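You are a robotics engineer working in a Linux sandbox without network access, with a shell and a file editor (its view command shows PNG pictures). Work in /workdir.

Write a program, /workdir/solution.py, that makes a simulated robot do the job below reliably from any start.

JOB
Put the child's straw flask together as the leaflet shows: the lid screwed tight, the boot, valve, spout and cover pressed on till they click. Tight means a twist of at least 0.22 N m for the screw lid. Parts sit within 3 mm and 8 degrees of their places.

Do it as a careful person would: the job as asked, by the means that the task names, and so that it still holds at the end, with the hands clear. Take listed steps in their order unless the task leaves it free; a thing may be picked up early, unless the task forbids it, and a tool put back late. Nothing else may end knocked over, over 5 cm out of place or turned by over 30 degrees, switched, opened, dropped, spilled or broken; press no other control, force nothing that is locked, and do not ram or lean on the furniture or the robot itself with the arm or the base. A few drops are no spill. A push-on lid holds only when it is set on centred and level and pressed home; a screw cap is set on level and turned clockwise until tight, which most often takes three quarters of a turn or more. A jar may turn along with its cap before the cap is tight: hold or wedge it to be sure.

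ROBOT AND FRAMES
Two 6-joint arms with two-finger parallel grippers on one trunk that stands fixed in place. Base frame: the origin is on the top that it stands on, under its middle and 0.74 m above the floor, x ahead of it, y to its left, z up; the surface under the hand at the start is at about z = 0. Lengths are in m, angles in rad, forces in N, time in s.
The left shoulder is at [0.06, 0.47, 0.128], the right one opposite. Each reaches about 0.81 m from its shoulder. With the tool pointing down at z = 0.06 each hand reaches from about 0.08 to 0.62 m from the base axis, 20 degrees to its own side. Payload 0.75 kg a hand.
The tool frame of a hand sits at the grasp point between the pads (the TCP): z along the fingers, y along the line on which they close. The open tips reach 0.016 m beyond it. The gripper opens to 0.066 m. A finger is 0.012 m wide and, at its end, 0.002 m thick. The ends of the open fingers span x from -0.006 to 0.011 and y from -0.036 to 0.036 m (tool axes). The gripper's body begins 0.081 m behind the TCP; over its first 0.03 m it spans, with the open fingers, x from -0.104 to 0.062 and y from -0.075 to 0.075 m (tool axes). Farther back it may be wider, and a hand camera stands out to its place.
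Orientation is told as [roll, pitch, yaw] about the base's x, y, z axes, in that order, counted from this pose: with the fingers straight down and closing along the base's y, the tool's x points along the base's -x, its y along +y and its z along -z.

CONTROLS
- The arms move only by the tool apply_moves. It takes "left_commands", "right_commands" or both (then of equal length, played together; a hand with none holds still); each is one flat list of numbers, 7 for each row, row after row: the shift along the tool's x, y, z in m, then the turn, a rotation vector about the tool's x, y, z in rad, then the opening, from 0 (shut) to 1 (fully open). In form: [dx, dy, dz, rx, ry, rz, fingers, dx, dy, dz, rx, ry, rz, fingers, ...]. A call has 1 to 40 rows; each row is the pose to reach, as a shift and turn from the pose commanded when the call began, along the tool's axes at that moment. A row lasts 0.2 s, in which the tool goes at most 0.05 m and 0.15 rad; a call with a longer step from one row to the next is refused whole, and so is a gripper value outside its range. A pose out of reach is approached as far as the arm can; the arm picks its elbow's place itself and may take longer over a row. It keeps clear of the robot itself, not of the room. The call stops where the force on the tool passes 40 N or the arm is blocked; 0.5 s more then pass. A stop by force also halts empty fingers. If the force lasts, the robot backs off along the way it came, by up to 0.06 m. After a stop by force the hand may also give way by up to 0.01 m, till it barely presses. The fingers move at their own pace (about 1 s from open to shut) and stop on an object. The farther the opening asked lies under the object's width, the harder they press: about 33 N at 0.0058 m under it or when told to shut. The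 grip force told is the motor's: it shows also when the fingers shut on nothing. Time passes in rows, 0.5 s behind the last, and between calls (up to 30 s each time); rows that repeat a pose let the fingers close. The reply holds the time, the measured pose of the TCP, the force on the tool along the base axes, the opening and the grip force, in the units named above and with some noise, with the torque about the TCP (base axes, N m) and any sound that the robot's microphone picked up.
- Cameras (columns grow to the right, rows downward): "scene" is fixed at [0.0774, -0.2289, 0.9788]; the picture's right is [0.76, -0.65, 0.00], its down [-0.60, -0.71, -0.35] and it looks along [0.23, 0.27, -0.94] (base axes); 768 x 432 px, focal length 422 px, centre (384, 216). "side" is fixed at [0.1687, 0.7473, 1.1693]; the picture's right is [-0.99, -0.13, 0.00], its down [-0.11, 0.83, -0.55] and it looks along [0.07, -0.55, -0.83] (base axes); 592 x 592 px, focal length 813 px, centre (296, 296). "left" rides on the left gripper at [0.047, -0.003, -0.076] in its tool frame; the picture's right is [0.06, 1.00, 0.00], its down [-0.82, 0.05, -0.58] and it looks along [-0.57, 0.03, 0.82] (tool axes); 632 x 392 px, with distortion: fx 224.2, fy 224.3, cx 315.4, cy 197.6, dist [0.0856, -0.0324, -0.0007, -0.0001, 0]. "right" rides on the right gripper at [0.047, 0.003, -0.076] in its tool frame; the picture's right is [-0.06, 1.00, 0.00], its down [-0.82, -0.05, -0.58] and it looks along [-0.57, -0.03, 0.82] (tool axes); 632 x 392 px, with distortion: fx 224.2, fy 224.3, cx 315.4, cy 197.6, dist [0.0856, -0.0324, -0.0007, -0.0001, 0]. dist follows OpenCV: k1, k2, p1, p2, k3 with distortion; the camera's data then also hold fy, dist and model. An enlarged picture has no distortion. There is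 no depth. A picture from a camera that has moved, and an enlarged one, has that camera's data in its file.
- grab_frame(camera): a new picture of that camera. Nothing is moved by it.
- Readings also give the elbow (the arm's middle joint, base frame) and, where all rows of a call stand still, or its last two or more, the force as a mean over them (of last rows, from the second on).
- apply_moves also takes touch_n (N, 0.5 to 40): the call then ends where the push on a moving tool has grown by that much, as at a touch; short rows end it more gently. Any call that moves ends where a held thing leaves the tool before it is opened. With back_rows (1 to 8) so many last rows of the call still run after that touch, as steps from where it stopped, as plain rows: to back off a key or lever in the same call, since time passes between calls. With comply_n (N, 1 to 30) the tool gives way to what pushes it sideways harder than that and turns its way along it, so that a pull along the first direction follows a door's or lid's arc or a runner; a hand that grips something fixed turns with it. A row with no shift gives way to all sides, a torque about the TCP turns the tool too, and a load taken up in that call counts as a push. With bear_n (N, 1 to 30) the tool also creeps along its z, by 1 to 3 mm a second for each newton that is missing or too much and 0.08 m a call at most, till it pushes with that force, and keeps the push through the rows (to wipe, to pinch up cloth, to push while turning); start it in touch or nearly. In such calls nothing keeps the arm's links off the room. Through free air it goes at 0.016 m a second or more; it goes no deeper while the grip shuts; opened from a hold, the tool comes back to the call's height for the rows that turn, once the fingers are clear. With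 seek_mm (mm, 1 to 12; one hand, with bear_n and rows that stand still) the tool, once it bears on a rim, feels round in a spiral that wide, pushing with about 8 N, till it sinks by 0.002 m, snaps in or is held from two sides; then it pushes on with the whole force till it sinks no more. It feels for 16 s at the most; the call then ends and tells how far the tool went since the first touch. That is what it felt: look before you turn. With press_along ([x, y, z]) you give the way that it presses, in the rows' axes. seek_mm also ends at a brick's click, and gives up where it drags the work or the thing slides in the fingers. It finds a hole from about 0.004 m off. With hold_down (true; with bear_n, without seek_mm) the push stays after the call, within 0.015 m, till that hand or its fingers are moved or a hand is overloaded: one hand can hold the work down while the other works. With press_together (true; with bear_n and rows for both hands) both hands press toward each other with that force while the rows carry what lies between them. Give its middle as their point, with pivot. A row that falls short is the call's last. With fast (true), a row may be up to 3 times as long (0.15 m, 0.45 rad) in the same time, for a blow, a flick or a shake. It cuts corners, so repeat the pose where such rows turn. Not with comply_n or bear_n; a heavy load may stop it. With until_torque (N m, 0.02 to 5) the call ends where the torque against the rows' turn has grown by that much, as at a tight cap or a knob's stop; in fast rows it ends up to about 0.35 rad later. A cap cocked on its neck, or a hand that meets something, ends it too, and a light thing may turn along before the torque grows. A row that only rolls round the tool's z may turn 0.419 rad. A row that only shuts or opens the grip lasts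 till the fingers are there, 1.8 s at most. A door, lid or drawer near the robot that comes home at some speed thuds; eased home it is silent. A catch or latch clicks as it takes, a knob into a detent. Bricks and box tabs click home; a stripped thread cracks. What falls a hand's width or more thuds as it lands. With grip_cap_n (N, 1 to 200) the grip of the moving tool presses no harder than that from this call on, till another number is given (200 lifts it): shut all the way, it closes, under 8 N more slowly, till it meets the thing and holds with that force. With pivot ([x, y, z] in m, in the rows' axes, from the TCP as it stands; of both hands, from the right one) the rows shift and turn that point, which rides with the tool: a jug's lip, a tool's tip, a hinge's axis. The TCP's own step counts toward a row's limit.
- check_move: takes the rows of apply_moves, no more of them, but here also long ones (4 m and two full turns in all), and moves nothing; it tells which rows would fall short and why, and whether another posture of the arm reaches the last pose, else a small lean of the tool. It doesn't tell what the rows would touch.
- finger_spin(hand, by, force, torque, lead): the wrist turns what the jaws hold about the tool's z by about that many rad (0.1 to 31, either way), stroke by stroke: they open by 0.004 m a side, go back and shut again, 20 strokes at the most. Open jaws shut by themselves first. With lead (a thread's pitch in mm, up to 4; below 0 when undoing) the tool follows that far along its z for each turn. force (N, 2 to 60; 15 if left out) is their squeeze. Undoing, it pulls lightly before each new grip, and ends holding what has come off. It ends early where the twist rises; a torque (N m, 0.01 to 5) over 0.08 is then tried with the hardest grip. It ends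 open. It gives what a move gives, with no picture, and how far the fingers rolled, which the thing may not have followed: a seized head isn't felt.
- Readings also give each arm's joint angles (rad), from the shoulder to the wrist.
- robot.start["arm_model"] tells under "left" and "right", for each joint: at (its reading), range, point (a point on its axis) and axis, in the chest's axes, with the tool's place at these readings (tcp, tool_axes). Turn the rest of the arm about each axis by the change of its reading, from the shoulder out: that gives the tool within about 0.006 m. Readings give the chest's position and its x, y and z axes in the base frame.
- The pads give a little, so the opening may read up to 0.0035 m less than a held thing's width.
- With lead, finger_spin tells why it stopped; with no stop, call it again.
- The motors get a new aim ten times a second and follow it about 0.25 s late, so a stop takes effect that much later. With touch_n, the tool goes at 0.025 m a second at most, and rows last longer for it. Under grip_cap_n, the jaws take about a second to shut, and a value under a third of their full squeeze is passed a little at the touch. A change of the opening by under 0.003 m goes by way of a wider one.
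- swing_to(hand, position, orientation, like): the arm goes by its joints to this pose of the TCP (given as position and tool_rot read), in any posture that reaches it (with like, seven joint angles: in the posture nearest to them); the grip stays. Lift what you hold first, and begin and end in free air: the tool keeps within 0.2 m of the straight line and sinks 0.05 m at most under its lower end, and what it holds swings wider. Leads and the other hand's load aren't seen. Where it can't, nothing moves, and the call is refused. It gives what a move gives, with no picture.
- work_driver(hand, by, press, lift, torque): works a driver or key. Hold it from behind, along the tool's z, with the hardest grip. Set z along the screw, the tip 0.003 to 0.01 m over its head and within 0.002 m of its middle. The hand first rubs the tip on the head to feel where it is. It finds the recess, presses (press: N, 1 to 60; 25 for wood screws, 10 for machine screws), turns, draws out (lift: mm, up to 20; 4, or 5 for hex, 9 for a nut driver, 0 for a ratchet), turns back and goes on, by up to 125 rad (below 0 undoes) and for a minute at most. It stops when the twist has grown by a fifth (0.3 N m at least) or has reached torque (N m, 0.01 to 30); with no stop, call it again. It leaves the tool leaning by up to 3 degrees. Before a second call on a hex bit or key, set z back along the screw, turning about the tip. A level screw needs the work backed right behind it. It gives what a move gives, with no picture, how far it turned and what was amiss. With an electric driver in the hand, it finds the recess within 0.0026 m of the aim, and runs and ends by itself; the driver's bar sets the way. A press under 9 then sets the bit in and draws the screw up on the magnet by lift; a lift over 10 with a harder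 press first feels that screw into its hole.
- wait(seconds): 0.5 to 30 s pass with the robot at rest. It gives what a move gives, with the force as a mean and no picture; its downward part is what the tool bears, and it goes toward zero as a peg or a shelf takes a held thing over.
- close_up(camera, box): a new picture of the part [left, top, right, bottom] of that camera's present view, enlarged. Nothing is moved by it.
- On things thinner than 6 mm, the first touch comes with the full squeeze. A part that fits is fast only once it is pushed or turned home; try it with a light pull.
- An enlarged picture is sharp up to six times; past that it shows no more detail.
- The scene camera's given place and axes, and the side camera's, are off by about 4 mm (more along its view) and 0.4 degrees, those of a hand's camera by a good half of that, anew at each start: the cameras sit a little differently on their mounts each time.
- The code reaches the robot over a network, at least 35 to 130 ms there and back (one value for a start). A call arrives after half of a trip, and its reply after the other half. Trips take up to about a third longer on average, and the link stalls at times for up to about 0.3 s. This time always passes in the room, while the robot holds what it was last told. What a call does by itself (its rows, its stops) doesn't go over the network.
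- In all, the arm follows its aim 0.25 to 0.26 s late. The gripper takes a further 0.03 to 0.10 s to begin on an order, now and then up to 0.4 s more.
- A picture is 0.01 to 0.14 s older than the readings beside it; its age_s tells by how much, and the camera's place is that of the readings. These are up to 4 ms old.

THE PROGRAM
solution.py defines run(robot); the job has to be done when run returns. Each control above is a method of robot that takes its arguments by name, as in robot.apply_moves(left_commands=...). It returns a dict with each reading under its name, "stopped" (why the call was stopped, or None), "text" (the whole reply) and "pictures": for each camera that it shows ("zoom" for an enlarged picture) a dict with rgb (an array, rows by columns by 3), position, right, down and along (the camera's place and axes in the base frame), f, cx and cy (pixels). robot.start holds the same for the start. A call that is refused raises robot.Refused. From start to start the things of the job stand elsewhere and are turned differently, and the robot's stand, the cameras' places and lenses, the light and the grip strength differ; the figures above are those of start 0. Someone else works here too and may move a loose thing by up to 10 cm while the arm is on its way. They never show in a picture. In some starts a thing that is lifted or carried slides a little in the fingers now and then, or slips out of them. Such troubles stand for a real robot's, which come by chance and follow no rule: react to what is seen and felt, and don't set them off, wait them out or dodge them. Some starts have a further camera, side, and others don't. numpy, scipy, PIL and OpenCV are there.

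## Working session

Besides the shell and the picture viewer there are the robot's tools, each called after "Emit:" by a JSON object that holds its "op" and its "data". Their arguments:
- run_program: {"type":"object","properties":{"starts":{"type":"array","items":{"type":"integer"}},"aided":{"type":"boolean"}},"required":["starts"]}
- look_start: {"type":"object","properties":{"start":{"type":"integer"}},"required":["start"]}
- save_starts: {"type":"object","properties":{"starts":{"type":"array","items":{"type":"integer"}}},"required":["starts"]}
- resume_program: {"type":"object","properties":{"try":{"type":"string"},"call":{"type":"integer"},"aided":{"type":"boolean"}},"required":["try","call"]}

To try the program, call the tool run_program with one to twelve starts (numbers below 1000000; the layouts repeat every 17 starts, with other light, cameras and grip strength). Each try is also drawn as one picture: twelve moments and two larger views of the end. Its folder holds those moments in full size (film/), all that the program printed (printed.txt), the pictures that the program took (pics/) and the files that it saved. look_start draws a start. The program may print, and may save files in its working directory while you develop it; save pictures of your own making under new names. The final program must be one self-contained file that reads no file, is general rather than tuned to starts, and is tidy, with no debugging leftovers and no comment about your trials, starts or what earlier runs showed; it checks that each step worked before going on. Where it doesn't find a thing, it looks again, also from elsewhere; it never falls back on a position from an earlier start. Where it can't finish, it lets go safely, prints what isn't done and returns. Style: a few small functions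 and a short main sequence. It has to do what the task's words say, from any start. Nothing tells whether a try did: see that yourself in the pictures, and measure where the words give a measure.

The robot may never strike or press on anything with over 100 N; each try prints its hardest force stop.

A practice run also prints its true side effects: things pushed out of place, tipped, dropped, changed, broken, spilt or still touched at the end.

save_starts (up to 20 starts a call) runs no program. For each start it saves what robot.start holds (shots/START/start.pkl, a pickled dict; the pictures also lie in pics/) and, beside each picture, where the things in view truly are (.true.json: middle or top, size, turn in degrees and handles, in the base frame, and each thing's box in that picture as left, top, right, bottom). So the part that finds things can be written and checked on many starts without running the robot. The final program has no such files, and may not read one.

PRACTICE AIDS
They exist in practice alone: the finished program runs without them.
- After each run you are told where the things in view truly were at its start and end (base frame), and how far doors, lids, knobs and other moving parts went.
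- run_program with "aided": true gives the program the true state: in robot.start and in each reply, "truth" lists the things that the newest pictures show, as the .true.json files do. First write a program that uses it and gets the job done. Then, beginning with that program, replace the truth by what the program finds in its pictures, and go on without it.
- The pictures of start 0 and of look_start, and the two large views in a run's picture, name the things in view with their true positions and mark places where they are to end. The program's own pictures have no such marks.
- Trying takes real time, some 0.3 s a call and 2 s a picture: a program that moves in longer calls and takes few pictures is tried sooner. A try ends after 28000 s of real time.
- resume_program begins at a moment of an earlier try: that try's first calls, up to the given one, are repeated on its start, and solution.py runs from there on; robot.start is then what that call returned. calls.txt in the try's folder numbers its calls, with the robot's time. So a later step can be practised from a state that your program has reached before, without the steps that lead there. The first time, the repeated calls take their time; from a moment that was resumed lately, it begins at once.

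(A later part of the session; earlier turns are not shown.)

Emit:
{"op": "run_program", "data": {"starts": [29,0,4], "aided": true}}

```text
start 29: the program ran to its end; ended at 435 s after 251 calls; force stops 0; side effects: none; picture: runs/026_start29/film.png
truly, at the start (base frame, m): rubber flask boot middle [0.277, -0.233, 0.011], turned -127.0 degrees; carrying ring middle [0.331, 0.066, 0.005], turned 70.0 degrees; mouth seal middle [0.228, 0.122, 0.006], turned -119.0 degrees; drinking straw middle [0.391, -0.336, 0.07], turned 86.0 degrees; small steel flask middle [0.363, -0.071, 0.058], turned 117.0 degrees; screw lid middle [0.139, -0.341, 0.019], turned -71.0 degrees; air valve middle [0.293, -0.13, 0.006], turned -54.0 degrees; drinking spout middle [0.111, -0.016, 0.017], turned 60.0 degrees; spout cover middle [0.235, -0.008, 0.023], turned -151.0 degrees; straw holder middle [0.391, -0.336, 0.018], turned -88.0 degrees; straw flask leaflet middle [0.559, -0.018, 0.133], turned -84.0 degrees; round vase middle [0.61, -0.43, 0.095], turned -70.0 degrees
truly, at the end (base frame, m): rubber flask boot middle [0.275, -0.233, 0.011], turned -127.0 degrees; carrying ring middle [0.29, -0.229, 0.099], turned 13.0 degrees; mouth seal middle [0.274, -0.233, 0.118], turned -151.0 degrees; drinking straw middle [0.391, -0.336, 0.07], turned 86.0 degrees; small steel flask middle [0.275, -0.233, 0.062], turned 98.0 degrees; screw lid middle [0.139, -0.341, 0.019], turned -71.0 degrees; air valve middle [0.293, -0.13, 0.006], turned -54.0 degrees; drinking spout middle [0.111, -0.016, 0.017], turned 60.0 degrees; spout cover middle [0.119, -0.124, 0.023], turned -140.0 degrees; straw holder middle [0.391, -0.336, 0.018], turned -88.0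 degrees; photo frame middle [0.633, 0.411, 0.104], turned -78.0 degrees
, line 1553, in run
    attempt(job, mount, name)
    ~~~~~~~^^^^^^^^^^^^^^^^^^
  File "/workdir/dev/flask.py", line 1545, in attempt
    raise Trouble('too many tries')
flask.Trouble: too many tries

start 0: the program ran to its end; ended at 329 s after 172 calls; force stops 0; side effects: none; picture: runs/026_start0/film.png
truly, at the start (base frame, m): rubber flask boot middle [0.197, -0.146, 0.011], turned -98.0 degrees; carrying ring middle [0.173, 0.333, 0.005], turned -13.0 degrees; mouth seal middle [0.42, 0.178, 0.006], turned -131.0 degrees; drinking straw middle [0.464, -0.258, 0.07], turned 113.0 degrees; small steel flask middle [0.209, 0.032, 0.058], turned -92.0 degrees; screw lid middle [0.291, 0.205, 0.019], turned 23.0 degrees; air valve middle [0.495, 0.148, 0.006], turned -126.0 degrees; drinking spout middle [0.236, 0.092, 0.017], turned -83.0 degrees; spout cover middle [0.316, 0.021, 0.023], turned -157.0 degrees; straw holder middle [0.464, -0.258, 0.018], turned -61.0 degrees; straw flask leaflet middle [0.626, 0.158, 0.133], turned -91.0 degrees; round vase middle [0.66, -0.33, 0.095], turned -70.0 degrees
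truly, at the end (base frame, m): rubber flask boot middle [0.197, -0.148, 0.011], turned -98.0 degrees; carrying ring middle [0.173, 0.333, 0.005], turned -13.0 degrees; mouth seal middle [0.42, 0.178, 0.006], turned -131.0 degrees; drinking straw middle [0.464, -0.258, 0.07], turned 113.0 degrees; small steel flask middle [0.197, -0.148, 0.062], turned -92.0 degrees; screw lid middle [0.291, 0.205, 0.019], turned 23.0 degrees; air valve middle [0.495, 0.148, 0.006], turned -126.0 degrees; drinking spout middle [0.236, 0.092, 0.017], turned -83.0 degrees; spout cover middle [0.316, 0.021, 0.023], turned -157.0 degrees; straw holder middle [0.464, -0.258, 0.018], turned -61.0 degrees
, line 1553, in run
    attempt(job, mount, name)
    ~~~~~~~^^^^^^^^^^^^^^^^^^
  File "/workdir/dev/flask.py", line 1545, in attempt
    raise Trouble('too many tries')
flask.Trouble: too many tries

start 4: the program ran to its end; ended at 551 s after 302 calls; force stops 0; side effects: none; picture: runs/026_start4/film.png
truly, at the start (base frame, m): rubber flask boot middle [0.225, -0.16, 0.011], turned 138.0 degrees; carrying ring middle [0.234, 0.308, 0.005], turned 41.0 degrees; mouth seal middle [0.248, -0.069, 0.006], turned -155.0 degrees; drinking straw middle [0.233, -0.423, 0.07], turned 115.0 degrees; small steel flask middle [0.234, 0.081, 0.058], turned -167.0 degrees; screw lid middle [0.035, -0.2, 0.019], turned -136.0 degrees; air valve middle [0.316, -0.165, 0.006], turned -135.0 degrees; drinking spout middle [0.303, 0.041, 0.017], turned -102.0 degrees; spout cover middle [0.262, -0.271, 0.023], turned -25.0 degrees; straw flask leaflet middle [0.5, -0.041, 0.133], turned -85.0 degrees; straw holder middle [0.232, -0.426, 0.018], turned -59.0 degrees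; round vase middle [0.56, -0.48, 0.095], turned -70.0 degrees
truly, at the end (base frame, m): rubber flask boot middle [0.189, -0.169, 0.011], turned 123.0 degrees; carrying ring middle [0.18, -0.182, 0.099], turned -122.0 degrees; mouth seal middle [0.189, -0.169, 0.118], turned -22.0 degrees; drinking straw middle [0.189, -0.169, 0.086], turned -154.0 degrees; small steel flask middle [0.189, -0.169, 0.062], turned 170.0 degrees; screw lid middle [0.189, -0.169, 0.125], turned 176.0 degrees; air valve middle [0.171, -0.168, 0.143], turned -180.0 degrees; drinking spout middle [0.189, -0.169, 0.154], turned 132.0 degrees; spout cover middle [0.189, -0.169, 0.153], turned -4.0 degrees; straw holder middle [0.233, -0.426, 0.018], turned -59.0 degrees; round vase middle [0.56, -0.48, 0.095], turned -70.0 degrees; photo frame middle [0.583, 0.361, 0.104], turned -78.0 degrees
```

```bash
cd /workdir && for d in runs/026_*; do echo "#### $d"; head -c 5000 $d/out.txt; done
```

```text
#### runs/026_start0
   truth boot [197.0,-146.0,11.0] yaw -98.0 tilt 0 foot 0.0
   truth ring [173.0,333.0,5.0] yaw -13.0 tilt 0 foot 0.0
   truth seal [420.0,178.0,6.0] yaw -131.0 tilt 0 foot 0.0
   truth straw [464.0,-258.0,70.0] yaw 113.0 tilt 0 foot 0.005
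   truth flask [209.0,32.0,58.0] yaw -92.0 tilt 0 foot 0.0
   truth lid [291.0,205.0,19.0] yaw 23.0 tilt 0 foot 0.0
   truth valve [495.0,148.0,6.0] yaw -126.0 tilt 0 foot 0.0
   truth spout [236.0,92.0,17.0] yaw -83.0 tilt 0 foot 0.0
   truth cover [316.0,21.0,23.0] yaw -157.0 tilt 0 foot 0.0
== STEP get_ready c1 t=0
   truth boot [197.0,-146.0,11.0] yaw -98.0 tilt 0 foot 0.0
   truth ring [173.0,333.0,5.0] yaw -13.0 tilt 0 foot 0.0
   truth seal [420.0,178.0,6.0] yaw -131.0 tilt 0 foot 0.0
   truth straw [464.0,-258.0,70.0] yaw 113.0 tilt 0 foot 0.005
   truth flask [209.0,32.0,58.0] yaw -92.0 tilt 0 foot 0.0
   truth lid [291.0,205.0,19.0] yaw 23.0 tilt 0 foot 0.0
   truth valve [495.0,148.0,6.0] yaw -126.0 tilt 0 foot 0.0
   truth spout [236.0,92.0,17.0] yaw -83.0 tilt 0 foot 0.0
   truth cover [316.0,21.0,23.0] yaw -157.0 tilt 0 foot 0.0
== STEP survey c6 t=7
 spot#1 c8 scene stack 0.91/0.91 at [196.0,-148.0] dz -4 up 1.0
 spot#2 c9 scene flask 0.89/0.89 at [209.0,35.0] dz 2 up 1.0
 spot#3 c10 scene ring 0.89/0.89 at [155.0,340.0] dz -0 up 1.0
 spot#4 c11 scene seal 0.94/0.94 at [421.0,182.0] dz 14 up 1.0
 spot#5 c12 scene lid 0.88/0.88 at [292.0,207.0] dz 2 up 1.0
 spot#6 c13 scene straw 0.93/0.93 at [467.0,-257.0] dz -36 up 1.0
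 spot#7 c14 scene valve 0.95/0.95 at [496.0,150.0] dz -0 up 1.0
 spot#8 c15 scene spout 0.87/0.87 at [236.0,93.0] dz -4 up 1.0
 spot#9 c16 scene cover 0.98/0.98 at [316.0,23.0] dz 0 up 1.0
   truth boot [197.0,-146.0,11.0] yaw -98.0 tilt 0 foot 0.0
   truth ring [173.0,333.0,5.0] yaw -13.0 tilt 0 foot 0.0
   truth seal [420.0,178.0,6.0] yaw -131.0 tilt 0 foot 0.0
   truth straw [464.0,-258.0,70.0] yaw 113.0 tilt 0 foot 0.005
   truth flask [209.0,32.0,58.0] yaw -92.0 tilt 0 foot 0.0
   truth lid [291.0,205.0,19.0] yaw 23.0 tilt 0 foot 0.0
   truth valve [495.0,148.0,6.0] yaw -126.0 tilt 0 foot 0.0
   truth spout [236.0,92.0,17.0] yaw -83.0 tilt 0 foot 0.0
   truth cover [316.0,21.0,23.0] yaw -157.0 tilt 0 foot 0.0
== STEP mount flask c17 t=7
 site [196.0,-145.0,0.0] []
 look#10 c19 r flask 0.91 [3.1,-0.9,1.7,-0.9,-18.3] s48 chi 0.3
 look#11 c21 r flask 0.90 [-0.2,-0.0,0.3,-0.9,-0.9] s8 chi 0.2
  settle x5 last [1.1,-0.1,1.1]
 SHUT c26 right flask [208.0,34.0,0.0] pitch 0.00 q6 0.1 F[0.5, -1.6, 5.7] T[-0.07, 0.0, 0.01] open 54.1 grip 33  
 hold#12 c29 r flask 0.96 [-0.7,0.9,-0.5,-2.0,2.1] s12
 look#13 c30 r stack 0.89 [-0.3,0.8,-0.8,-0.7,3.7] s22 chi 0.4
 look#14 c32 r stack 0.89 [-0.3,0.2,-0.6,-5.7,0.4] s12 chi 0.9
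 hold#15 c34 r flask 0.96 [-0.9,-0.4,0.3,-1.5,3.4] s12
  settle x8 last [1.6,2.9,-0.0]
 lower c43 0.015 [-0.8,-0.0,-0.1] F[0.8, 0.6, 1.6] T[-0.12, 0.06, 0.03] open 54.1 grip 33  
 lower c44 0.004 [-0.3,0.9,-1.0] F[-1.2, 0.8, 8.6] T[-0.28, 0.07, -0.04] open 54.1 grip 33 snap 
   truth flask [197.0,-148.0,62.0] yaw -92.0 tilt 0 foot 0.004
   truth flask [197.0,-148.0,62.0] yaw -92.0 tilt 0 foot 0.004
== STEP mount ring c46 t=54
 travel c48 l need 15
 look#16 c51 l ring 0.91 [-3.7,1.8,-2.4,12.7,15.8] s40 chi 0.3
 look#17 c53 l ring 0.85 [0.2,-0.1,0.3,3.8,5.3] s5 chi 0.9
  settle x11 last [35.3,14.0,-50.4]
 SHUT c66 left ring [157.0,340.0,0.0] pitch 0.45 q6 -2.3 F[-0.2, 1.1, 1.8] T[0.07, -0.08, 0.05] open 0.0 grip 26  
the fingers missed the ring
!! TROUBLE c66 ['attempt:1537', 'mount:1392', 'fetch:1287', 'pick:1218', 'close_on:1214']
   truth boot [197.0,-148.0,11.0] yaw -98.0 tilt 0 foot 0.0
   truth ring [173.0,333.0,5.0] yaw -13.0 tilt 0 foot 0.0
   truth seal [420.0,178.0,6.0] yaw -131.0 tilt 0 foot 0.0
   truth straw [464.0,-258.0,70.0] yaw 113.0 tilt 0 foot 0.005
   truth flask [197.0,-148.0,62.0] yaw -92.0 tilt 0 foot 0.004
   truth lid [291.0,205.0,19.0] yaw 23.0 tilt 0 foot 0.0
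   truth valve [495.0,148.0,6.0] yaw -126.0 tilt 0 foot 0.0
   truth spout [236.0,92.0,17.0] yaw -83.0 tilt 0 foot 0.0
   truth cover [316.0,21.0,23.0] yaw -157.0 tilt 0 foot 0.0
row 1 steps farther than a row can; nothing moved
!! TROUBLE c67 ['attempt:1535', 'withdraw:1483', 'send:568', 'f:14', 'call:67', '_answer:53']
   truth boot [197.0,-148.0,11.0] yaw -98.0 tilt 0 foot 0.0
   truth ring [173.0,333.0,5.0] yaw -13.0 tilt 0 foot 0.0
   truth seal [420.0,178.0,6.0] yaw -131.0 tilt 0 foot 0.0
   truth straw [464.0,-258.0,70.0] yaw 113.0 tilt 0 foot 0.005
   truth flask [197.0,-148.0,62.0] yaw -92.0 tilt 0 foot 0.004
   truth lid [291.0,205.0,19.0] yaw 23.0 tilt 0 foot 0.0
   truth valve [495.0,148.0,6.0] yaw -126.0 tilt 0 foot 0.0
   truth spout [236.0,92.0,17.0] yaw -83.0 tilt 0 foot 0.0
   truth cover [316.0,21.0,23.0] yaw -157.0 tilt 0 foot 0.0
 travel c71 l need 7
 spot#18 c75 scene stack 0.93/0.93 at [198.0,-146.0] dz 3 up 1.0
 spot#19 c76 scene ring 0.89/0.89 at [155.0,340.0] dz -1 up 1.0
 spot#20 c77 scene seal 0.94/0.94 at [421.0,182.0] dz 1#### runs/026_start29
   truth boot [277.0,-233.0,11.0] yaw -127.0 tilt 0 foot 0.0
   truth ring [331.0,66.0,5.0] yaw 70.0 tilt 0 foot 0.0
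   truth seal [228.0,122.0,6.0] yaw -119.0 tilt 0 foot 0.0
   truth straw [391.0,-336.0,70.0] yaw 86.0 tilt 0 foot 0.005
   truth flask [363.0,-71.0,58.0] yaw 117.0 tilt 0 foot 0.0
   truth lid [139.0,-341.0,19.0] yaw -71.0 tilt 0 foot 0.0
   truth valve [293.0,-130.0,6.0] yaw -54.0 tilt 0 foot 0.0
   truth spout [111.0,-16.0,17.0] yaw 60.0 tilt 0 foot 0.0
   truth cover [235.0,-8.0,23.0] yaw -151.0 tilt 0 foot 0.0
== STEP get_ready c1 t=0
   truth boot [277.0,-233.0,11.0] yaw -127.0 tilt 0 foot 0.0
   truth ring [331.0,66.0,5.0] yaw 70.0 tilt 0 foot 0.0
   truth seal [228.0,122.0,6.0] yaw -119.0 tilt 0 foot 0.0
   truth straw [391.0,-336.0,70.0] yaw 86.0 tilt 0 foot 0.005
   truth flask [363.0,-71.0,58.0] yaw 117.0 tilt 0 foot 0.0
   truth lid [139.0,-341.0,19.0] yaw -71.0 tilt 0 foot 0.0
   truth valve [293.0,-130.0,6.0] yaw -54.0 tilt 0 foot 0.0
   truth spout [111.0,-16.0,17.0] yaw 60.0 tilt 0 foot 0.0
   truth cover [235.0,-8.0,23.0] yaw -151.0 tilt 0 foot 0.0
== STEP survey c6 t=8
 spot#1 c8 scene stack 0.90/0.90 at [281.0,-223.0] dz -22 up 1.0
 spot#2 c9 scene flask 0.92/0.92 at [366.0,-64.0] dz -12 up 1.0
 spot#3 c10 scene ring 0.76/0.76 at [326.0,56.0] dz -12 up 1.0
 spot#4 c11 scene ring 0.49/0.49 at [238.0,-0.0] dz 39 up 1.0
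 spot#5 c12 scene ring 0.56/0.44 at [146.0,-336.0] dz 110 up 1.0
 spot#6 c13 scene ring 0.50/0.49 at [384.0,-68.0] dz -51 up 1.0
 spot#7 c14 scene seal 0.97/0.97 at [229.0,128.0] dz -4 up 1.0
 spot#8 c15 scene lid 0.90/0.90 at [145.0,-330.0] dz -16 up 1.0
 spot#9 c16 scene straw 0.97/0.97 at [394.0,-325.0] dz -46 up 1.0
 spot#10 c17 scene valve 0.91/0.91 at [296.0,-121.0] dz -14 up 1.0
 spot#11 c18 scene spout 0.92/0.92 at [115.0,-11.0] dz -11 up 1.0
 spot#12 c19 scene cover 0.92/0.92 at [238.0,-3.0] dz -13 up 1.0
   truth boot [277.0,-233.0,11.0] yaw -127.0 tilt 0 foot 0.0
   truth ring [331.0,66.0,5.0] yaw 70.0 tilt 0 foot 0.0
   truth seal [228.0,122.0,6.0] yaw -119.0 tilt 0 foot 0.0
   truth straw [391.0,-336.0,70.0] yaw 86.0 tilt 0 foot 0.005
   truth flask [363.0,-71.0,58.0] yaw 117.0 tilt 0 foot 0.0
   truth lid [139.0,-341.0,19.0] yaw -71.0 tilt 0 foot 0.0
   truth valve [293.0,-130.0,6.0] yaw -54.0 tilt 0 foot 0.0
   truth spout [111.0,-16.0,17.0] yaw 60.0 tilt 0 foot 0.0
   truth cover [235.0,-8.0,23.0] yaw -151.0 tilt 0 foot 0.0
== STEP mount flask c20 t=8
 site [281.0,-223.0,0.0] ['cover']
 look#13 c22 r cover 0.99 [-11.3,10.1,1.1,56.2,11.4] s45 chi 4.5
 look#14 c24 r cover 0.96 [0.1,0.1,-0.4,7.5,2.7] s8 chi 1.2
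  settle x3 last [0.0,0.2,-0.2]
 SHUT c27 right cover [235.0,-7.0,-0.0] pitch 0.00 q6 0.0 F[-0.3, -0.2, 5.2] T[-0.11, -0.02, 0.0] open 54.8 grip 20  
 hold#15 c29 r cover 0.98 [-0.8,-1.2,0.8,2.5,2.4] s12
  settle x2 last [0.5,-1.2,-0.3]
 look#16 c35 r flask 0.89 [-2.2,-8.9,2.4,5.7,-1.7] s23 chi 4.8
 look#17 c37 r flask 0.90 [-0.1,0.1,-0.5,0.7,1.1] s5 chi 0.7
  settle x7 last [0.4,-1.1,0.6]
 SHUT c44 right flask [362.0,-71.0,0.0] pitch 0.00 q6 -0.3 F[0.2, 1.1, 7.3] T[-0.02, 0.16, 0.02] open 54.4 grip 20  
 hold#18 c46 r flask 0.92 [-1.1,0.8,0.5,1.6,-1.9] s12
 look#19 c47 r stack 0.87 [-6.6,-8.9,0.4,0.8,2.7] s21 chi 2.7
 look#20 c49 r stack 0.86 [0.8,-0.4,0.0,-1.9,1.3] s10 chi 0.8
 hold#21 c51 r flask 0.93 [-0.8,-0.3,0.3,-2.2,-0.9] s12
  settle x7 last [-0.1,0.3,0.0]
 lower c59 0.015 [0.3,-0.8,0.2] F[0.7, 0.5, 1.6] T[-0.07, 0.07, 0.01] open 54.4 grip 20  
 lower c60 0.004 [0.3,-1.2,-1.7] F[0.3, 0.0, 5.2] T[-0.18, 0.12, 0.04] open 54.4 grip 20  
 lower c61 8 [0.7,-1.2,-1.9] F[2.4, 0.9, 1.7] T[-0.16, -0.04, 0.02] open 54.4 grip 20  
 lower c62 14 [1.6,-0.5,-1.7] F[0.3, -3.0, -1.4] T[-0.01, -0.21, 0.01] open 54.4 grip 20  
 lower c63 20 [2.8,0.3,-0.8] F[-0.7, 0.2, 0.7] T[-0.1, -0.12, 0.01] open 54.4 grip 20 snap 
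   truth flask [274.0,-233.0,62.0] yaw 98.0 tilt 0 foot 0.004
   truth flask [274.0,-233.0,62.0] yaw 98.0 tilt 0 foot 0.004
== STEP mount ring c65 t=82
 look#22 c67 r ring 0.78 [2.2,2.9,0.6,5.4,0.5] s21 chi 1.1
 look#23 c69 r ring 0.80 [-0.7,-0.7,0.0,-3.1,9.2] s4 chi 7.1
  settle x4 last [-0.1,-0.8,0.5]
 SHUT c73 right ring [326.0,52.0,0.0] pitch 0.15 q6 -0.1 F[0.9, 4.6, 0.4] T[0.05, -0.01, -0.01] open 54.0 grip 20 snap 
 hold#24 c75 r ring 0.70 [-0.3,1.9,0.3,-4.7,-4.5] s12
 look#25 c76 r stack 0.86 [-3.5,-0.4,1.1,-1.9,0.8] s15 chi 1.2
 look#26 c78 r stack 0.85 [0.2,-0.6,0.0,3.3,2.0] s5 chi 2.0
 hold#27 c80 r ring 0.71 [-0.4,0.5,0.3,-1.1,4.2] s12
  settle x5 last [0.5,0.1,0.0]
 lower c86 0.113 [0.6,0.1,1.2] F[0.5, 0.3, 2.0] T[0.05, -0.02, 0.0] open 54.0 grip 20  
 lower c87 0.095 [0.3,-1.0,-0.6] F[-0.2, 1.7, 2.7] T[-0.13, 0.09, -0.01] open 54.0 grip 19  
 hold#28 c90 r ring 0.82 [-0.7,0.3,-0.2,12.6,-2.6] s6
  sits ring [-1.16  1.18] 0.4 0.7
   truth ring [290.0,-229.0,99.0] yaw 13.0 tilt 0 foot 0.094
   truth flask [274.0,-233.0,62.0] yaw 98.0 tilt 0 foot 0.004
== STEP mount seal c91 t=122
 look#29 c93 r seal 0.79 [-2.8,-5.4,3.1,3.8,1.4]#### runs/026_start4
   truth boot [225.0,-160.0,11.0] yaw 138.0 tilt 0 foot 0.0
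   truth ring [234.0,308.0,5.0] yaw 41.0 tilt 0 foot 0.0
   truth seal [248.0,-69.0,6.0] yaw -155.0 tilt 0 foot 0.0
   truth straw [233.0,-423.0,70.0] yaw 115.0 tilt 4 foot 0.005
   truth flask [234.0,81.0,58.0] yaw -167.0 tilt 0 foot 0.0
   truth lid [35.0,-200.0,19.0] yaw -136.0 tilt 0 foot 0.0
   truth valve [316.0,-165.0,6.0] yaw -135.0 tilt 0 foot 0.0
   truth spout [303.0,41.0,17.0] yaw -102.0 tilt 0 foot 0.0
   truth cover [262.0,-271.0,23.0] yaw -25.0 tilt 0 foot 0.0
== STEP get_ready c1 t=0
   truth boot [225.0,-160.0,11.0] yaw 138.0 tilt 0 foot 0.0
   truth ring [234.0,308.0,5.0] yaw 41.0 tilt 0 foot 0.0
   truth seal [248.0,-69.0,6.0] yaw -155.0 tilt 0 foot 0.0
   truth straw [233.0,-423.0,70.0] yaw 115.0 tilt 4 foot 0.005
   truth flask [234.0,81.0,58.0] yaw -167.0 tilt 0 foot 0.0
   truth lid [35.0,-200.0,19.0] yaw -136.0 tilt 0 foot 0.0
   truth valve [316.0,-165.0,6.0] yaw -135.0 tilt 0 foot 0.0
   truth spout [303.0,41.0,17.0] yaw -102.0 tilt 0 foot 0.0
   truth cover [262.0,-271.0,23.0] yaw -25.0 tilt 0 foot 0.0
== STEP survey c6 t=8
 spot#1 c8 scene stack 0.88/0.88 at [216.0,-158.0] dz -9 up 1.0
 spot#2 c9 scene flask 0.94/0.94 at [226.0,84.0] dz -1 up 1.0
 spot#3 c10 scene ring 0.84/0.84 at [210.0,299.0] dz -5 up 1.0
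 spot#4 c11 scene ring 0.37/0.37 at [265.0,-277.0] dz 50 up 1.0
 spot#5 c12 scene ring 0.55/0.55 at [30.0,-201.0] dz 37 up 1.0
 spot#6 c13 scene ring 0.29/0.22 at [239.0,-65.0] dz -95 up 1.0
 spot#7 c14 scene seal 0.93/0.93 at [239.0,-65.0] dz 6 up 1.0
 spot#8 c15 scene lid 0.86/0.86 at [28.0,-198.0] dz 1 up 1.0
 spot#9 c16 scene straw 0.91/0.91 at [227.0,-415.0] dz -36 up 1.0
 spot#10 c17 scene valve 0.92/0.92 at [307.0,-161.0] dz -7 up 1.0
 spot#11 c18 scene spout 0.97/0.97 at [292.0,44.0] dz -5 up 1.0
 spot#12 c19 scene cover 0.98/0.98 at [255.0,-267.0] dz 0 up 1.0
   truth boot [225.0,-160.0,11.0] yaw 138.0 tilt 0 foot 0.0
   truth ring [234.0,308.0,5.0] yaw 41.0 tilt 0 foot 0.0
   truth seal [248.0,-69.0,6.0] yaw -155.0 tilt 0 foot 0.0
   truth straw [233.0,-423.0,70.0] yaw 115.0 tilt 4 foot 0.005
   truth flask [234.0,81.0,58.0] yaw -167.0 tilt 0 foot 0.0
   truth lid [35.0,-200.0,19.0] yaw -136.0 tilt 0 foot 0.0
   truth valve [316.0,-165.0,6.0] yaw -135.0 tilt 0 foot 0.0
   truth spout [303.0,41.0,17.0] yaw -102.0 tilt 0 foot 0.0
   truth cover [262.0,-271.0,23.0] yaw -25.0 tilt 0 foot 0.0
== STEP mount flask c20 t=8
 site [180.0,-160.0,0.0] []
 look#13 c22 r stack 0.88 [8.8,-16.9,-4.3,-34.9,27.2] s40 chi 4.5
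 look#14 c24 r stack 0.91 [2.0,0.3,1.6,-2.5,11.1] s7 chi 7.5
  settle x3 last [0.4,0.8,0.9]
 SHUT c27 right stack [225.0,-157.0,-0.0] pitch 0.00 q6 -0.2 F[-0.5, 0.3, 7.5] T[0.02, 0.0, -0.01] open 60.8 grip 33  
 hold#15 c29 r stack 0.89 [-1.1,-0.4,0.7,5.9,1.9] s12
  settle x2 last [0.9,-0.2,-0.4]
 look#16 c35 r flask 0.90 [5.0,1.9,1.1,13.4,7.9] s28 chi 3.9
 look#17 c37 r flask 0.92 [-1.1,0.7,-0.7,4.0,2.6] s5 chi 6.7
  settle x6 last [0.1,0.1,0.4]
 SHUT c43 right flask [228.0,85.0,-0.0] pitch 0.16 q6 0.1 F[-0.9, -3.1, 4.3] T[0.0, 0.11, 0.0] open 53.5 grip 33  
 hold#18 c45 r flask 0.92 [-1.0,-1.1,0.5,2.2,3.6] s12
 look#19 c46 r stack 0.89 [-3.2,-1.1,-0.8,-0.8,2.5] s19 chi 0.5
 look#20 c48 r stack 0.91 [0.3,2.7,0.1,0.2,0.7] s11 chi 1.4
 hold#21 c50 r flask 0.93 [-0.9,0.4,-0.0,0.1,-0.2] s12
  settle x3 last [-0.0,-0.4,0.2]
 lower c53 0.015 [0.2,0.5,0.2] F[-1.0, 0.0, 0.9] T[-0.1, 0.04, 0.02] open 53.5 grip 33  
 lower c54 0.004 [-0.4,-0.0,-1.2] F[-0.2, -0.5, 3.9] T[-0.2, 0.16, -0.01] open 53.5 grip 33 snap 
   truth flask [180.0,-160.0,62.0] yaw -170.0 tilt 0 foot 0.004
   truth flask [180.0,-160.0,62.0] yaw -170.0 tilt 0 foot 0.004
== STEP mount ring c56 t=68
 look#22 c61 l ring 0.87 [14.1,-3.1,-1.9,12.3,12.3] s41 chi 3.3
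 look#23 c63 l ring 0.78 [0.0,-0.0,1.5,-0.8,10.4] s7 chi 3.6
  settle x5 last [-0.6,-0.2,0.6]
 SHUT c68 left ring [216.0,298.0,0.0] pitch 0.46 q6 -2.4 F[0.8, -1.0, 2.2] T[-0.11, -0.04, -0.03] open 53.7 grip 32  
 hold#24 c71 l ring 0.55 [2.3,0.5,0.3,69.9,9.3] s12
 look#25 c72 l stack 0.87 [-6.4,-0.9,2.3,8.9,8.3] s28 chi 2.5
 look#26 c74 l stack 0.88 [0.7,1.0,0.8,2.9,-4.3] s7 chi 2.2
 hold#27 c76 l ring 0.57 [2.3,1.1,0.5,73.1,10.9] s12
  settle x7 last [-0.2,0.3,-0.8]
 lower c83 0.113 [0.7,-0.4,3.4] F[2.6, -12.6, 1.5] T[0.13, 0.09, -0.01] open 53.5 grip 32  
 lower c84 0.095 [1.3,0.5,-0.8] F[1.8, -11.5, 1.6] T[0.11, 0.0, 0.0] open 53.5 grip 33  
 hold#28 c88 l ring 0.85 [-0.2,-1.2,-0.3,-5.1,1.1] s6
  sits ring [ 0.83 -1.63] 0.3 0.3
   truth ring [177.0,-178.0,99.0] yaw -103.0 tilt 0 foot 0.094
   truth flask [181.0,-160.0,62.0] yaw -170.0 tilt 0 foot 0.004
== STEP mount seal c89 t=141
 look#29 c94 r seal 0.85 [-2.6,0.5,1.0,6.3,8.1] s21 chi 1.5
 look#30 c96 r seal 0.83 [-1.0,-1.1,0.2,10.5,10.7] s5 chi 10.5
  settle x4 last [-0.4,-0.2,-0.0]
 SHUT c100 right seal [245.0,-68.0,0.0] pitch 0.00 q6 2.6 F[-1.9, -3.2, 0.3] T[0.11, -0.09, 0.0] open 40.5 grip 33 snap 
 hold#31 c103 r seal 0.70 [-0.2,1
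```

```bash
cd /workdir && sed -n '/STEP mount seal/,$p' runs/026_start4/out.txt | cut -c1-190
```

```text
== STEP mount seal c89 t=141
 look#29 c94 r seal 0.85 [-2.6,0.5,1.0,6.3,8.1] s21 chi 1.5
 look#30 c96 r seal 0.83 [-1.0,-1.1,0.2,10.5,10.7] s5 chi 10.5
  settle x4 last [-0.4,-0.2,-0.0]
 SHUT c100 right seal [245.0,-68.0,0.0] pitch 0.00 q6 2.6 F[-1.9, -3.2, 0.3] T[0.11, -0.09, 0.0] open 40.5 grip 33 snap 
 hold#31 c103 r seal 0.70 [-0.2,1.1,-1.5,13.2,-5.5] s12
 look#32 c104 r stack 0.75 [2.9,2.3,0.4,1.4,-5.7] s16 chi 1.4
 look#33 c106 r stack 0.71 [1.0,0.2,0.1,0.7,2.9] s5 chi 4.5
 hold#34 c108 r seal 0.83 [-1.3,-0.9,1.6,-13.4,-3.9] s12
  settle x3 last [-0.3,-0.1,0.2]
 lower c111 0.116 [-0.5,0.3,0.7] F[-0.6, 0.7, 3.4] T[-0.1, 0.1, 0.0] open 40.5 grip 33  
 hold#35 c114 r seal 0.72 [0.0,0.6,0.7,10.3,-11.1] s6
  sits seal [ 1.4  -0.84] 0.2 0.9
   truth seal [181.0,-160.0,118.0] yaw -1.0 tilt 0 foot 0.112
   truth flask [181.0,-160.0,62.0] yaw -170.0 tilt 0 foot 0.004
== STEP mount lid c115 t=201
 look#36 c117 r lid 0.93 [7.2,-2.5,-0.1,5.2,-2.0] s19 chi 2.0
 look#37 c119 r lid 0.87 [-0.4,1.2,-0.7,5.1,-0.3] s4 chi 10.3
  settle x5 last [0.1,-0.7,0.1]
 SHUT c124 right lid [33.0,-199.0,-0.0] pitch 0.01 q6 0.1 F[0.2, 0.1, 6.7] T[-0.02, -0.14, 0.01] open 54.8 grip 33  
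 hold#38 c126 r lid 0.90 [-1.1,-1.0,0.2,0.1,0.8] s12
 look#39 c127 r stack 0.75 [-1.1,0.5,1.2,-0.3,-7.1] s15 chi 2.4
 look#40 c129 r stack 0.68 [-0.1,0.2,-0.1,2.9,8.0] s5 chi 3.9
 hold#41 c131 r lid 0.92 [-1.1,0.7,0.2,1.6,-0.1] s12
  settle x4 last [-0.1,-0.4,1.4]
 lower c136 0.117 [-0.6,0.2,-0.1] F[-0.2, 1.0, 2.6] T[-0.12, 0.01, 0.07] open 54.8 grip 32  
 lower c137 0.112 [-0.3,0.2,1.0] F[0.1, 0.5, 1.8] T[-0.15, 0.05, 0.04] open 54.8 grip 33  
 hold#42 c140 r lid 0.90 [0.2,1.0,-1.1,1.1,-2.8] s6
  sits lid [ 0.4  -1.81] 0.2 0.2
   truth lid [181.0,-160.0,131.0] yaw -157.0 tilt 0 foot 0.112
   truth flask [181.0,-160.0,62.0] yaw -170.0 tilt 0 foot 0.004
== STEP screw_lid c141 t=234
 look#43 c143 r stack 0.80 [-2.2,-2.7,-2.3,-7.1,9.1] s15 chi 7.9
 look#44 c145 r stack 0.74 [-0.5,-0.5,-0.6,-2.6,6.1] s4 chi 5.3
  settle x4 last [-0.6,0.7,1.2]
 SHUT c149 right stack [178.0,-160.0,-1.0] pitch 0.01 q6 -2.8 F[-1.7, -4.0, 0.2] T[0.1, 0.05, -0.01] open 54.8 grip 33  
 stroke c150 5.64 q6 2.82 z 132.2 F[0.4, 0.3, 10.3] T[-0.15, 0.13, 0.08] open 54.8 grip 32  
  settle x2 last [0.2,0.1,-2.0]
 stroke c157 11.28 q6 2.80 z 132.8 F[0.7, 1.8, 9.1] T[-0.23, 0.32, 0.04] open 54.0 grip 33  
  settle x2 last [-0.1,0.3,-0.3]
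 look#45 c166 l stack 0.73 [-3.5,-2.2,0.6,14.1,-2.0] s22 chi 3.9
 look#46 c168 l stack 0.79 [0.4,0.8,-0.2,12.4,-1.7] s6 chi 2.9
  settle x3 last [0.5,0.8,0.2]
 look#47 c171 l stack 0.84 [-0.4,1.7,0.3,1.7,1.1] s4 chi 9.9
  settle x3 last [2.2,0.9,1.5]
 stroke c176 12.94 q6 0.19 z 129.5 F[-0.8, -0.4, 2.9] T[-0.13, 0.2, -0.01] open 54.0 grip 33  stopped in row 38 (right hand): the torque grew by the amount asked; t
 stroke c177 12.94 q6 0.21 z 129.6 F[1.1, -0.7, 2.3] T[-0.07, 0.11, 0.15] open 54.0 grip 33  
 stroke c178 12.94 q6 0.24 z 129.6 F[-0.6, 0.2, 2.7] T[-0.08, 0.12, 0.26] open 54.0 grip 33  
 stroke c179 12.94 q6 0.27 z 129.5 F[-0.5, 0.0, 0.9] T[-0.07, 0.1, 0.34] open 54.0 grip 33  
 stroke c180 12.94 q6 0.30 z 129.5 F[-0.2, -0.2, 2.4] T[-0.1, 0.11, 0.42] open 54.0 grip 32  
   truth lid [185.0,-166.0,125.0] yaw 176.0 tilt 0 foot 0.106
   truth flask [185.0,-166.0,62.0] yaw 170.0 tilt 0 foot 0.004
== STEP find_lid_peg c187 t=351
 look#48 c192 r stack 0.81 [1.2,3.1,-0.3,4.1,-4.5] s14 chi 1.7
 look#49 c194 r stack 0.84 [0.4,-0.2,0.1,2.1,-0.9] s4 chi 1.3
  peg 300 0.81 0.34
   truth lid [185.0,-166.0,125.0] yaw 176.0 tilt 0 foot 0.106
   truth flask [185.0,-166.0,62.0] yaw 170.0 tilt 0 foot 0.004
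== STEP mount straw c195 t=376
 look#50 c197 r straw 0.98 [14.2,-11.4,-6.2,-79.8,4.7] s21 chi 17.8
 look#51 c199 r straw 0.97 [2.1,-0.3,-1.4,-3.5,-10.5] s6 chi 2.8
  settle x6 last [-0.7,0.7,1.2]
 SHUT c205 right straw [235.0,-427.0,3.0] pitch 0.08 q6 0.8 F[-0.6, 0.1, 3.6] T[-0.01, 0.03, -0.02] open 9.7 grip 33  
 hold#52 c208 r straw 0.98 [-1.2,-1.1,1.2,-7.9,4.5] s12
 look#53 c209 r stack 0.81 [-2.4,-0.2,0.3,0.7,1.8] s14 chi 0.4
 look#54 c211 r stack 0.81 [-1.6,0.7,0.6,4.7,18.5] s5 chi 25.6
 look#55 c213 r stack 0.84 [-0.4,-0.1,0.2,-0.3,-0.0] s4 chi 1.6
 hold#56 c215 r straw 0.97 [-0.4,0.5,-0.2,-1.7,-0.0] s12
 look#57 c216 r stack 0.76 [0.1,0.0,0.2,1.8,1.8] s4 chi 0.6
  settle x5 last [0.1,-0.4,-0.3]
 lower c221 0.137 [-0.0,-0.5,-0.9] F[1.2, 4.1, 2.8] T[-0.15, 0.02, 0.0] open 9.7 grip 33  
 lower c222 0.031 [-0.2,-0.1,-1.4] F[1.2, 1.1, 3.5] T[-0.11, 0.08, 0.02] open 9.7 grip 33  
 hold#58 c225 r straw 0.97 [1.9,4.1,-5.8,0.3,1.5] s6
  sits straw [ 1.03 -8.22] 0.4 0.1
   truth straw [184.0,-166.0,86.0] yaw -154.0 tilt 0 foot 0.021
   truth flask [184.0,-167.0,62.0] yaw 170.0 tilt 0 foot 0.004
== STEP mount valve c226 t=419
 look#59 c228 r valve 0.97 [-0.4,0.9,0.4,-1.3,-1.5] s19 chi 0.2
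 look#60 c230 r valve 0.98 [-0.7,-0.4,0.4,-1.9,0.3] s5 chi 1.7
  settle x5 last [-0.5,0.5,0.6]
 SHUT c235 right valve [312.0,-162.0,0.0] pitch 0.45 q6 -0.3 F[-2.9, -3.0, 2.0] T[-0.05, 0.01, -0.01] open 10.8 grip 33  
 hold#61 c238 r valve 0.97 [-0.6,-0.0,0.6,-1.8,4.8] s12
 look#62 c239 r stack 0.68 [1.0,-1.2,-1.2,1.1,-6.0] s14 chi 2.1
 look#63 c241 r stack 0.60 [1.6,0.2,1.3,-1.3,-0.3] s5 chi 5.5
  peg 296 0.76 0.44
 hold#64 c243 r valve 0.95 [-0.9,0.3,0.6,-1.0,0.6] s12
 look#65 c244 r stack 0.72 [-0.5,1.1,0.7,2.1,-0.8] s4 chi 15.2
  settle x3 last [-0.3,-0.1,1.5]
 lower c248 0.138 [-0.2,-0.8,-0.8] F[-1.2, -0.2, 7.1] T[-0.1, -0.04, -0.06] open 10.8 grip 33 snap 
   truth valve [169.0,-173.0,145.0] yaw 180.0 tilt 4 foot 0.138
   truth flask [185.0,-170.0,63.0] yaw 170.0 tilt 3 foot 0.004
== STEP mount spout c250 t=461
 travel c250 r need 15
 look#66 c253 r spout 0.97 [1.7,-1.9,0.0,-2.1,8.0] s20 chi 1.3
 look#67 c255 r spout 0.97 [0.7,0.0,1.0,-0.1,2.7] s5 chi 3.8
  settle x4 last [0.5,-0.2,0.7]
 SHUT c259 right spout [297.0,43.0,0.0] pitch 0.30 q6 -1.2 F[-4.0, -10.9, -0.4] T[0.15, 0.02, 0.06] open 20.0 grip 33 snap 
 travel c259 r need 15
 hold#68 c261 r spout 0.96 [-1.8,0.3,0.5,2.6,4.5] s12
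 look#69 c262 r stack 0.79 [0.1,0.2,0.0,-1.3,3.5] s14 chi 0.5
 look#70 c264 r stack 0.76 [-0.3,0.1,0.8,3.8,0.7] s5 chi 2.2
 hold#71 c266 r spout 0.91 [-0.2,0.6,0.0,0.4,-0.8] s12
 look#72 c267 r stack 0.87 [-0.0,0.7,0.2,-0.4,1.6] s4 chi 2.2
  settle x3 last [0.1,0.2,1.8]
 lower c271 0.146 [0.2,0.4,0.4] F[0.8, -0.5, 2.0] T[-0.09, 0.07, 0.04] open 20.0 grip 33  
 lower c272 0.138 [-0.3,-0.1,-0.1] F[1.2, 1.3, 2.8] T[-0.02, 0.06, -0.03] open 20.0 grip 33 snap 
   truth spout [184.0,-167.0,154.0] yaw 131.0 tilt 0 foot 0.137
   truth flask [184.0,-167.0,62.0] yaw 170.0 tilt 0 foot 0.004
== STEP mount cover c274 t=501
 look#73 c277 r cover 0.98 [-1.2,-1.5,-0.6,-2.9,-3.2] s19 chi 0.9
 look#74 c279 r cover 0.98 [-0.0,0.5,-0.5,-1.2,-1.3] s4 chi 2.6
  settle x4 last [-0.0,0.0,0.3]
 SHUT c283 right cover [260.0,-268.0,-0.0] pitch 0.00 q6 -0.0 F[0.0, -0.1, 6.6] T[-0.04, -0.06, 0.02] open 54.8 grip 33 snap 
 hold#75 c285 r cover 1.00 [-1.7,-0.4,0.3,0.0,-0.0] s12
 look#76 c286 r stack 0.81 [-0.8,1.1,0.1,3.6,-1.3] s14 chi 0.6
 look#77 c288 r stack 0.85 [-0.0,0.5,0.7,2.0,3.1] s5 chi 1.9
 hold#78 c290 r cover 1.00 [-1.0,0.2,-0.0,-0.2,-1.1] s12
  settle x5 last [-0.2,0.4,-0.6]
 lower c296 0.143 [0.3,0.1,0.5] F[-0.7, -2.1, -0.4] T[0.13, -0.07, 0.0] open 54.3 grip 31  
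 lower c297 0.131 [-0.9,-0.4,-0.9] F[-0.8, 0.0, 1.9] T[-0.14, 0.05, 0.04] open 54.3 grip 31  
 lower c298 8 [-2.0,0.3,-0.3] F[0.0, 0.3, -0.8] T[-0.06, 0.0, 0.02] open 54.3 grip 31  
 lower c299 14 [-3.5,2.2,1.1] F[0.1, -1.3, 2.3] T[-0.02, -0.03, 0.02] open 54.3 grip 31 snap 
   truth boot [189.0,-169.0,11.0] yaw 123.0 tilt 0 foot 0.0
   truth ring [180.0,-182.0,99.0] yaw -122.0 tilt 0 foot 0.094
   truth seal [189.0,-169.0,118.0] yaw -22.0 tilt 0 foot 0.112
   truth straw [189.0,-169.0,86.0] yaw -154.0 tilt 0 foot 0.021
   truth flask [189.0,-169.0,62.0] yaw 170.0 tilt 0 foot 0.004
   truth lid [189.0,-169.0,125.0] yaw 176.0 tilt 0 foot 0.106
   truth valve [171.0,-168.0,143.0] yaw -180.0 tilt 1 foot 0.137
   truth spout [189.0,-169.0,154.0] yaw 132.0 tilt 0 foot 0.137
   truth cover [189.0,-169.0,153.0] yaw -4.0 tilt 0 foot 0.13
END 303 calls 1007 s real 48 cpu
```

```bash
cd /workdir && sed -n '/STEP mount seal/,$p' runs/026_start29/out.txt | grep -v truth | cut -c1-190 | head -60; echo; echo ------; sed -n '/STEP mount ring/,$p' runs/026_start0/out.txt | grep -v 'truth\|spot#' | cut -c1-190 | head -50
```

```text
== STEP mount seal c91 t=122
 look#29 c93 r seal 0.79 [-2.8,-5.4,3.1,3.8,1.4] s21 chi 9.6
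 look#30 c95 r seal 0.76 [0.7,0.2,-0.2,-0.6,1.3] s4 chi 3.2
  settle x8 last [0.0,0.5,1.4]
 SHUT c103 right seal [230.0,123.0,1.0] pitch 0.30 q6 0.1 F[-1.0, -1.5, -0.4] T[-0.07, 0.06, -0.04] open 40.8 grip 20  
 hold#31 c105 r seal 0.76 [0.2,-1.1,-0.6,2.4,-2.0] s12
 look#32 c106 r stack 0.73 [-0.3,0.3,-0.0,-4.1,-3.0] s15 chi 0.8
 look#33 c108 r stack 0.72 [1.1,-0.3,0.1,1.7,3.9] s5 chi 3.9
 hold#34 c110 r seal 0.75 [-1.1,-0.3,0.5,-3.8,0.3] s12
  settle x6 last [0.1,-0.2,-0.2]
 lower c117 0.116 [-0.7,-0.3,-0.2] F[-0.7, 0.4, 1.8] T[0.07, -0.12, 0.01] open 40.4 grip 19  
 hold#35 c120 r seal 0.72 [-1.4,-1.7,2.4,-2.7,3.2] s6
  sits seal [-0.11  3.36] 0.1 0.2
== STEP mount lid c121 t=167
 look#36 c123 r lid 0.86 [-9.6,-8.5,-1.0,-0.3,6.1] s19 chi 5.3
 look#37 c125 r lid 0.86 [0.3,0.0,0.1,-2.0,1.7] s4 chi 0.6
  settle x11 last [-26.6,18.3,-63.6]
 SHUT c138 right lid [138.0,-337.0,-0.0] pitch 0.00 q6 -1.5 F[0.4, 0.4, 1.1] T[-0.05, 0.09, 0.01] open 0.0 grip 14  
the fingers missed the lid
!! TROUBLE c138 ['attempt:1537', 'mount:1392', 'fetch:1287', 'pick:1218', 'close_on:1214']
row 1 steps farther than a row can; nothing moved
!! TROUBLE c139 ['attempt:1535', 'withdraw:1483', 'send:568', 'f:14', 'call:67', '_answer:53']
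 travel c143 r need 7
 spot#38 c146 scene stack 0.85/0.85 at [277.0,-225.0] dz -9 up 1.0
 spot#39 c147 scene lid 0.91/0.91 at [145.0,-330.0] dz -16 up 1.0
 spot#40 c148 scene straw 0.97/0.97 at [394.0,-325.0] dz -47 up 1.0
 spot#41 c149 scene valve 0.90/0.90 at [296.0,-121.0] dz -13 up 1.0
 spot#42 c150 scene spout 0.88/0.88 at [115.0,-11.0] dz -11 up 1.0
 spot#43 c151 scene cover 0.95/0.95 at [127.0,-115.0] dz -14 up 1.0
 site [281.0,-223.0,0.0] ['cover']
 look#44 c153 r cover 0.96 [-4.2,-3.2,-1.1,-1.7,-4.9] s19 chi 2.8
 look#45 c155 r cover 0.94 [0.5,0.3,-0.5,-0.4,-2.9] s4 chi 2.7
  settle x9 last [0.8,0.6,1.1]
 SHUT c164 right cover [123.0,-117.0,-1.0] pitch 0.00 q6 0.0 F[-1.0, -1.2, 0.0] T[0.15, 0.01, 0.01] open 54.4 grip 21  
 hold#46 c166 r cover 0.97 [-0.4,0.4,0.5,2.5,-2.3] s12
  settle x2 last [-0.0,-0.2,0.3]
 look#47 c172 r lid 0.86 [-7.3,-6.9,0.5,4.7,11.8] s19 chi 5.1
 look#48 c174 r lid 0.87 [-0.5,0.3,-0.0,0.4,0.2] s4 chi 2.2
  settle x11 last [-29.0,23.2,-67.3]
 SHUT c187 right lid [139.0,-337.0,0.0] pitch 0.01 q6 -1.5 F[-0.6, -0.9, 2.0] T[-0.02, 0.06, -0.05] open 0.0 grip 16  
the fingers missed the lid
!! TROUBLE c187 ['attempt:1537', 'mount:1392', 'fetch:1287', 'pick:1218', 'close_on:1214']
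row 1 steps farther than a row can; nothing moved
!! TROUBLE c188 ['attempt:1535', 'withdraw:1483', 'send:568', 'f:14', 'call:67', '_answer:53']
 travel c192 r need 7
 spot#49 c195 scene stack 0.85/0.85 at [277.0,-225.0] dz -10 up 1.0
 spot#50 c196 scene lid 0.91/0.91 at [145.0,-330.0] dz -16 up 1.0
 spot#51 c197 scene straw 0.97/0.97 at [394.0,-325.0] dz -46 up 1.0
 spot#52 c198 scene valve 0.90/0.90 at [296.0,-121.0] dz -14 up 1.0
 spot#53 c199 scene spout 0.88/0.88 at [115.0,-11.0] dz -11 up 1.0
 spot#54 c200 scene cover 0.96/0.96 at [124.0,-118.0] dz -14 up 1.0
 look#55 c202 r lid 0.86 [-5.6,-6.8,-0.5,-0.5,1.7] s19 chi 2.3
 look#56 c204 r lid 0.86 [-0.3,-0.2,0.6,-0.5,1.2] s4 chi 2.5
  settle x11 last [-29.1,24.0,-68.4]
 SHUT c217 right lid [140.0,-336.0,0.0] pitch 0.01 q6 -1.6 F[-1.0, -1.4, 1.5] T[-0.04, 0.08, -0.01] open 0.0 grip 15  
the fingers missed the lid
!! TROUBLE c217 ['attempt:1537', 'mount:1392', 'fetch:1287', 'pick:1218', 'close_on:1214']
row 1 steps farther than a row can; nothing moved
!! TROUBLE c218 ['attempt:1535', 'withdraw:1483', 'send:568', 'f:14', 'call:67', '_answer:53']
 travel c222 r need 7

------
== STEP mount ring c46 t=54
 travel c48 l need 15
 look#16 c51 l ring 0.91 [-3.7,1.8,-2.4,12.7,15.8] s40 chi 0.3
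 look#17 c53 l ring 0.85 [0.2,-0.1,0.3,3.8,5.3] s5 chi 0.9
  settle x11 last [35.3,14.0,-50.4]
 SHUT c66 left ring [157.0,340.0,0.0] pitch 0.45 q6 -2.3 F[-0.2, 1.1, 1.8] T[0.07, -0.08, 0.05] open 0.0 grip 26  
the fingers missed the ring
!! TROUBLE c66 ['attempt:1537', 'mount:1392', 'fetch:1287', 'pick:1218', 'close_on:1214']
row 1 steps farther than a row can; nothing moved
!! TROUBLE c67 ['attempt:1535', 'withdraw:1483', 'send:568', 'f:14', 'call:67', '_answer:53']
 travel c71 l need 7
 travel c82 l need 15
 look#26 c85 l ring 0.88 [0.4,-0.9,0.1,-0.0,1.6] s22 chi 0.1
 look#27 c87 l ring 0.83 [0.1,0.0,0.1,0.2,1.0] s4 chi 0.3
  settle x11 last [37.3,13.2,-52.5]
 SHUT c100 left ring [157.0,340.0,0.0] pitch 0.45 q6 -2.3 F[0.8, -1.4, 2.0] T[0.13, 0.02, 0.02] open 0.0 grip 23  
the fingers missed the ring
!! TROUBLE c100 ['attempt:1537', 'mount:1392', 'fetch:1287', 'pick:1218', 'close_on:1214']
row 1 steps farther than a row can; nothing moved
!! TROUBLE c101 ['attempt:1535', 'withdraw:1483', 'send:568', 'f:14', 'call:67', '_answer:53']
 travel c105 l need 7
 travel c116 l need 15
 look#36 c119 l ring 0.86 [0.3,-0.4,-0.2,0.3,1.3] s20 chi 0.1
 look#37 c121 l ring 0.85 [0.4,0.1,-0.0,-0.0,0.3] s4 chi 0.9
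  settle x11 last [36.7,13.1,-50.0]
 SHUT c134 left ring [157.0,341.0,-0.0] pitch 0.46 q6 -2.3 F[-0.9, 1.6, 0.2] T[-0.04, 0.02, -0.07] open 0.0 grip 26  
the fingers missed the ring
!! TROUBLE c134 ['attempt:1537', 'mount:1392', 'fetch:1287', 'pick:1218', 'close_on:1214']
row 1 steps farther than a row can; nothing moved
!! TROUBLE c135 ['attempt:1535', 'withdraw:1483', 'send:568', 'f:14', 'call:67', '_answer:53']
 travel c139 l need 7
 travel c150 l need 15
 look#46 c153 l ring 0.87 [0.3,-0.4,0.2,-0.6,1.1] s20 chi 0.1
 look#47 c155 l ring 0.85 [0.3,-0.0,-0.1,0.6,0.4] s4 chi 0.5
  settle x11 last [33.7,13.4,-47.3]
 SHUT c168 left ring [157.0,341.0,0.0] pitch 0.45 q6 -2.3 F[-0.8, 0.1, 1.5] T[0.05, 0.06, 0.04] open 0.0 grip 26  
the fingers missed the ring
!! TROUBLE c168 ['attempt:1537', 'mount:1392', 'fetch:1287', 'pick:1218', 'close_on:1214']
Traceback (most recent call last):
  File "/workdir/dev/harness.py", line 8, in harness
  File "/workdir/dev/flask.py", line 1553, in run
    attempt(job, mount, name)
    ~~~~~~~^^^^^^^^^^^^^^^^^^
  File "/workdir/dev/flask.py", line 1545, in attempt
    raise Trouble('too many tries')
flask.Trouble: too many tries
```

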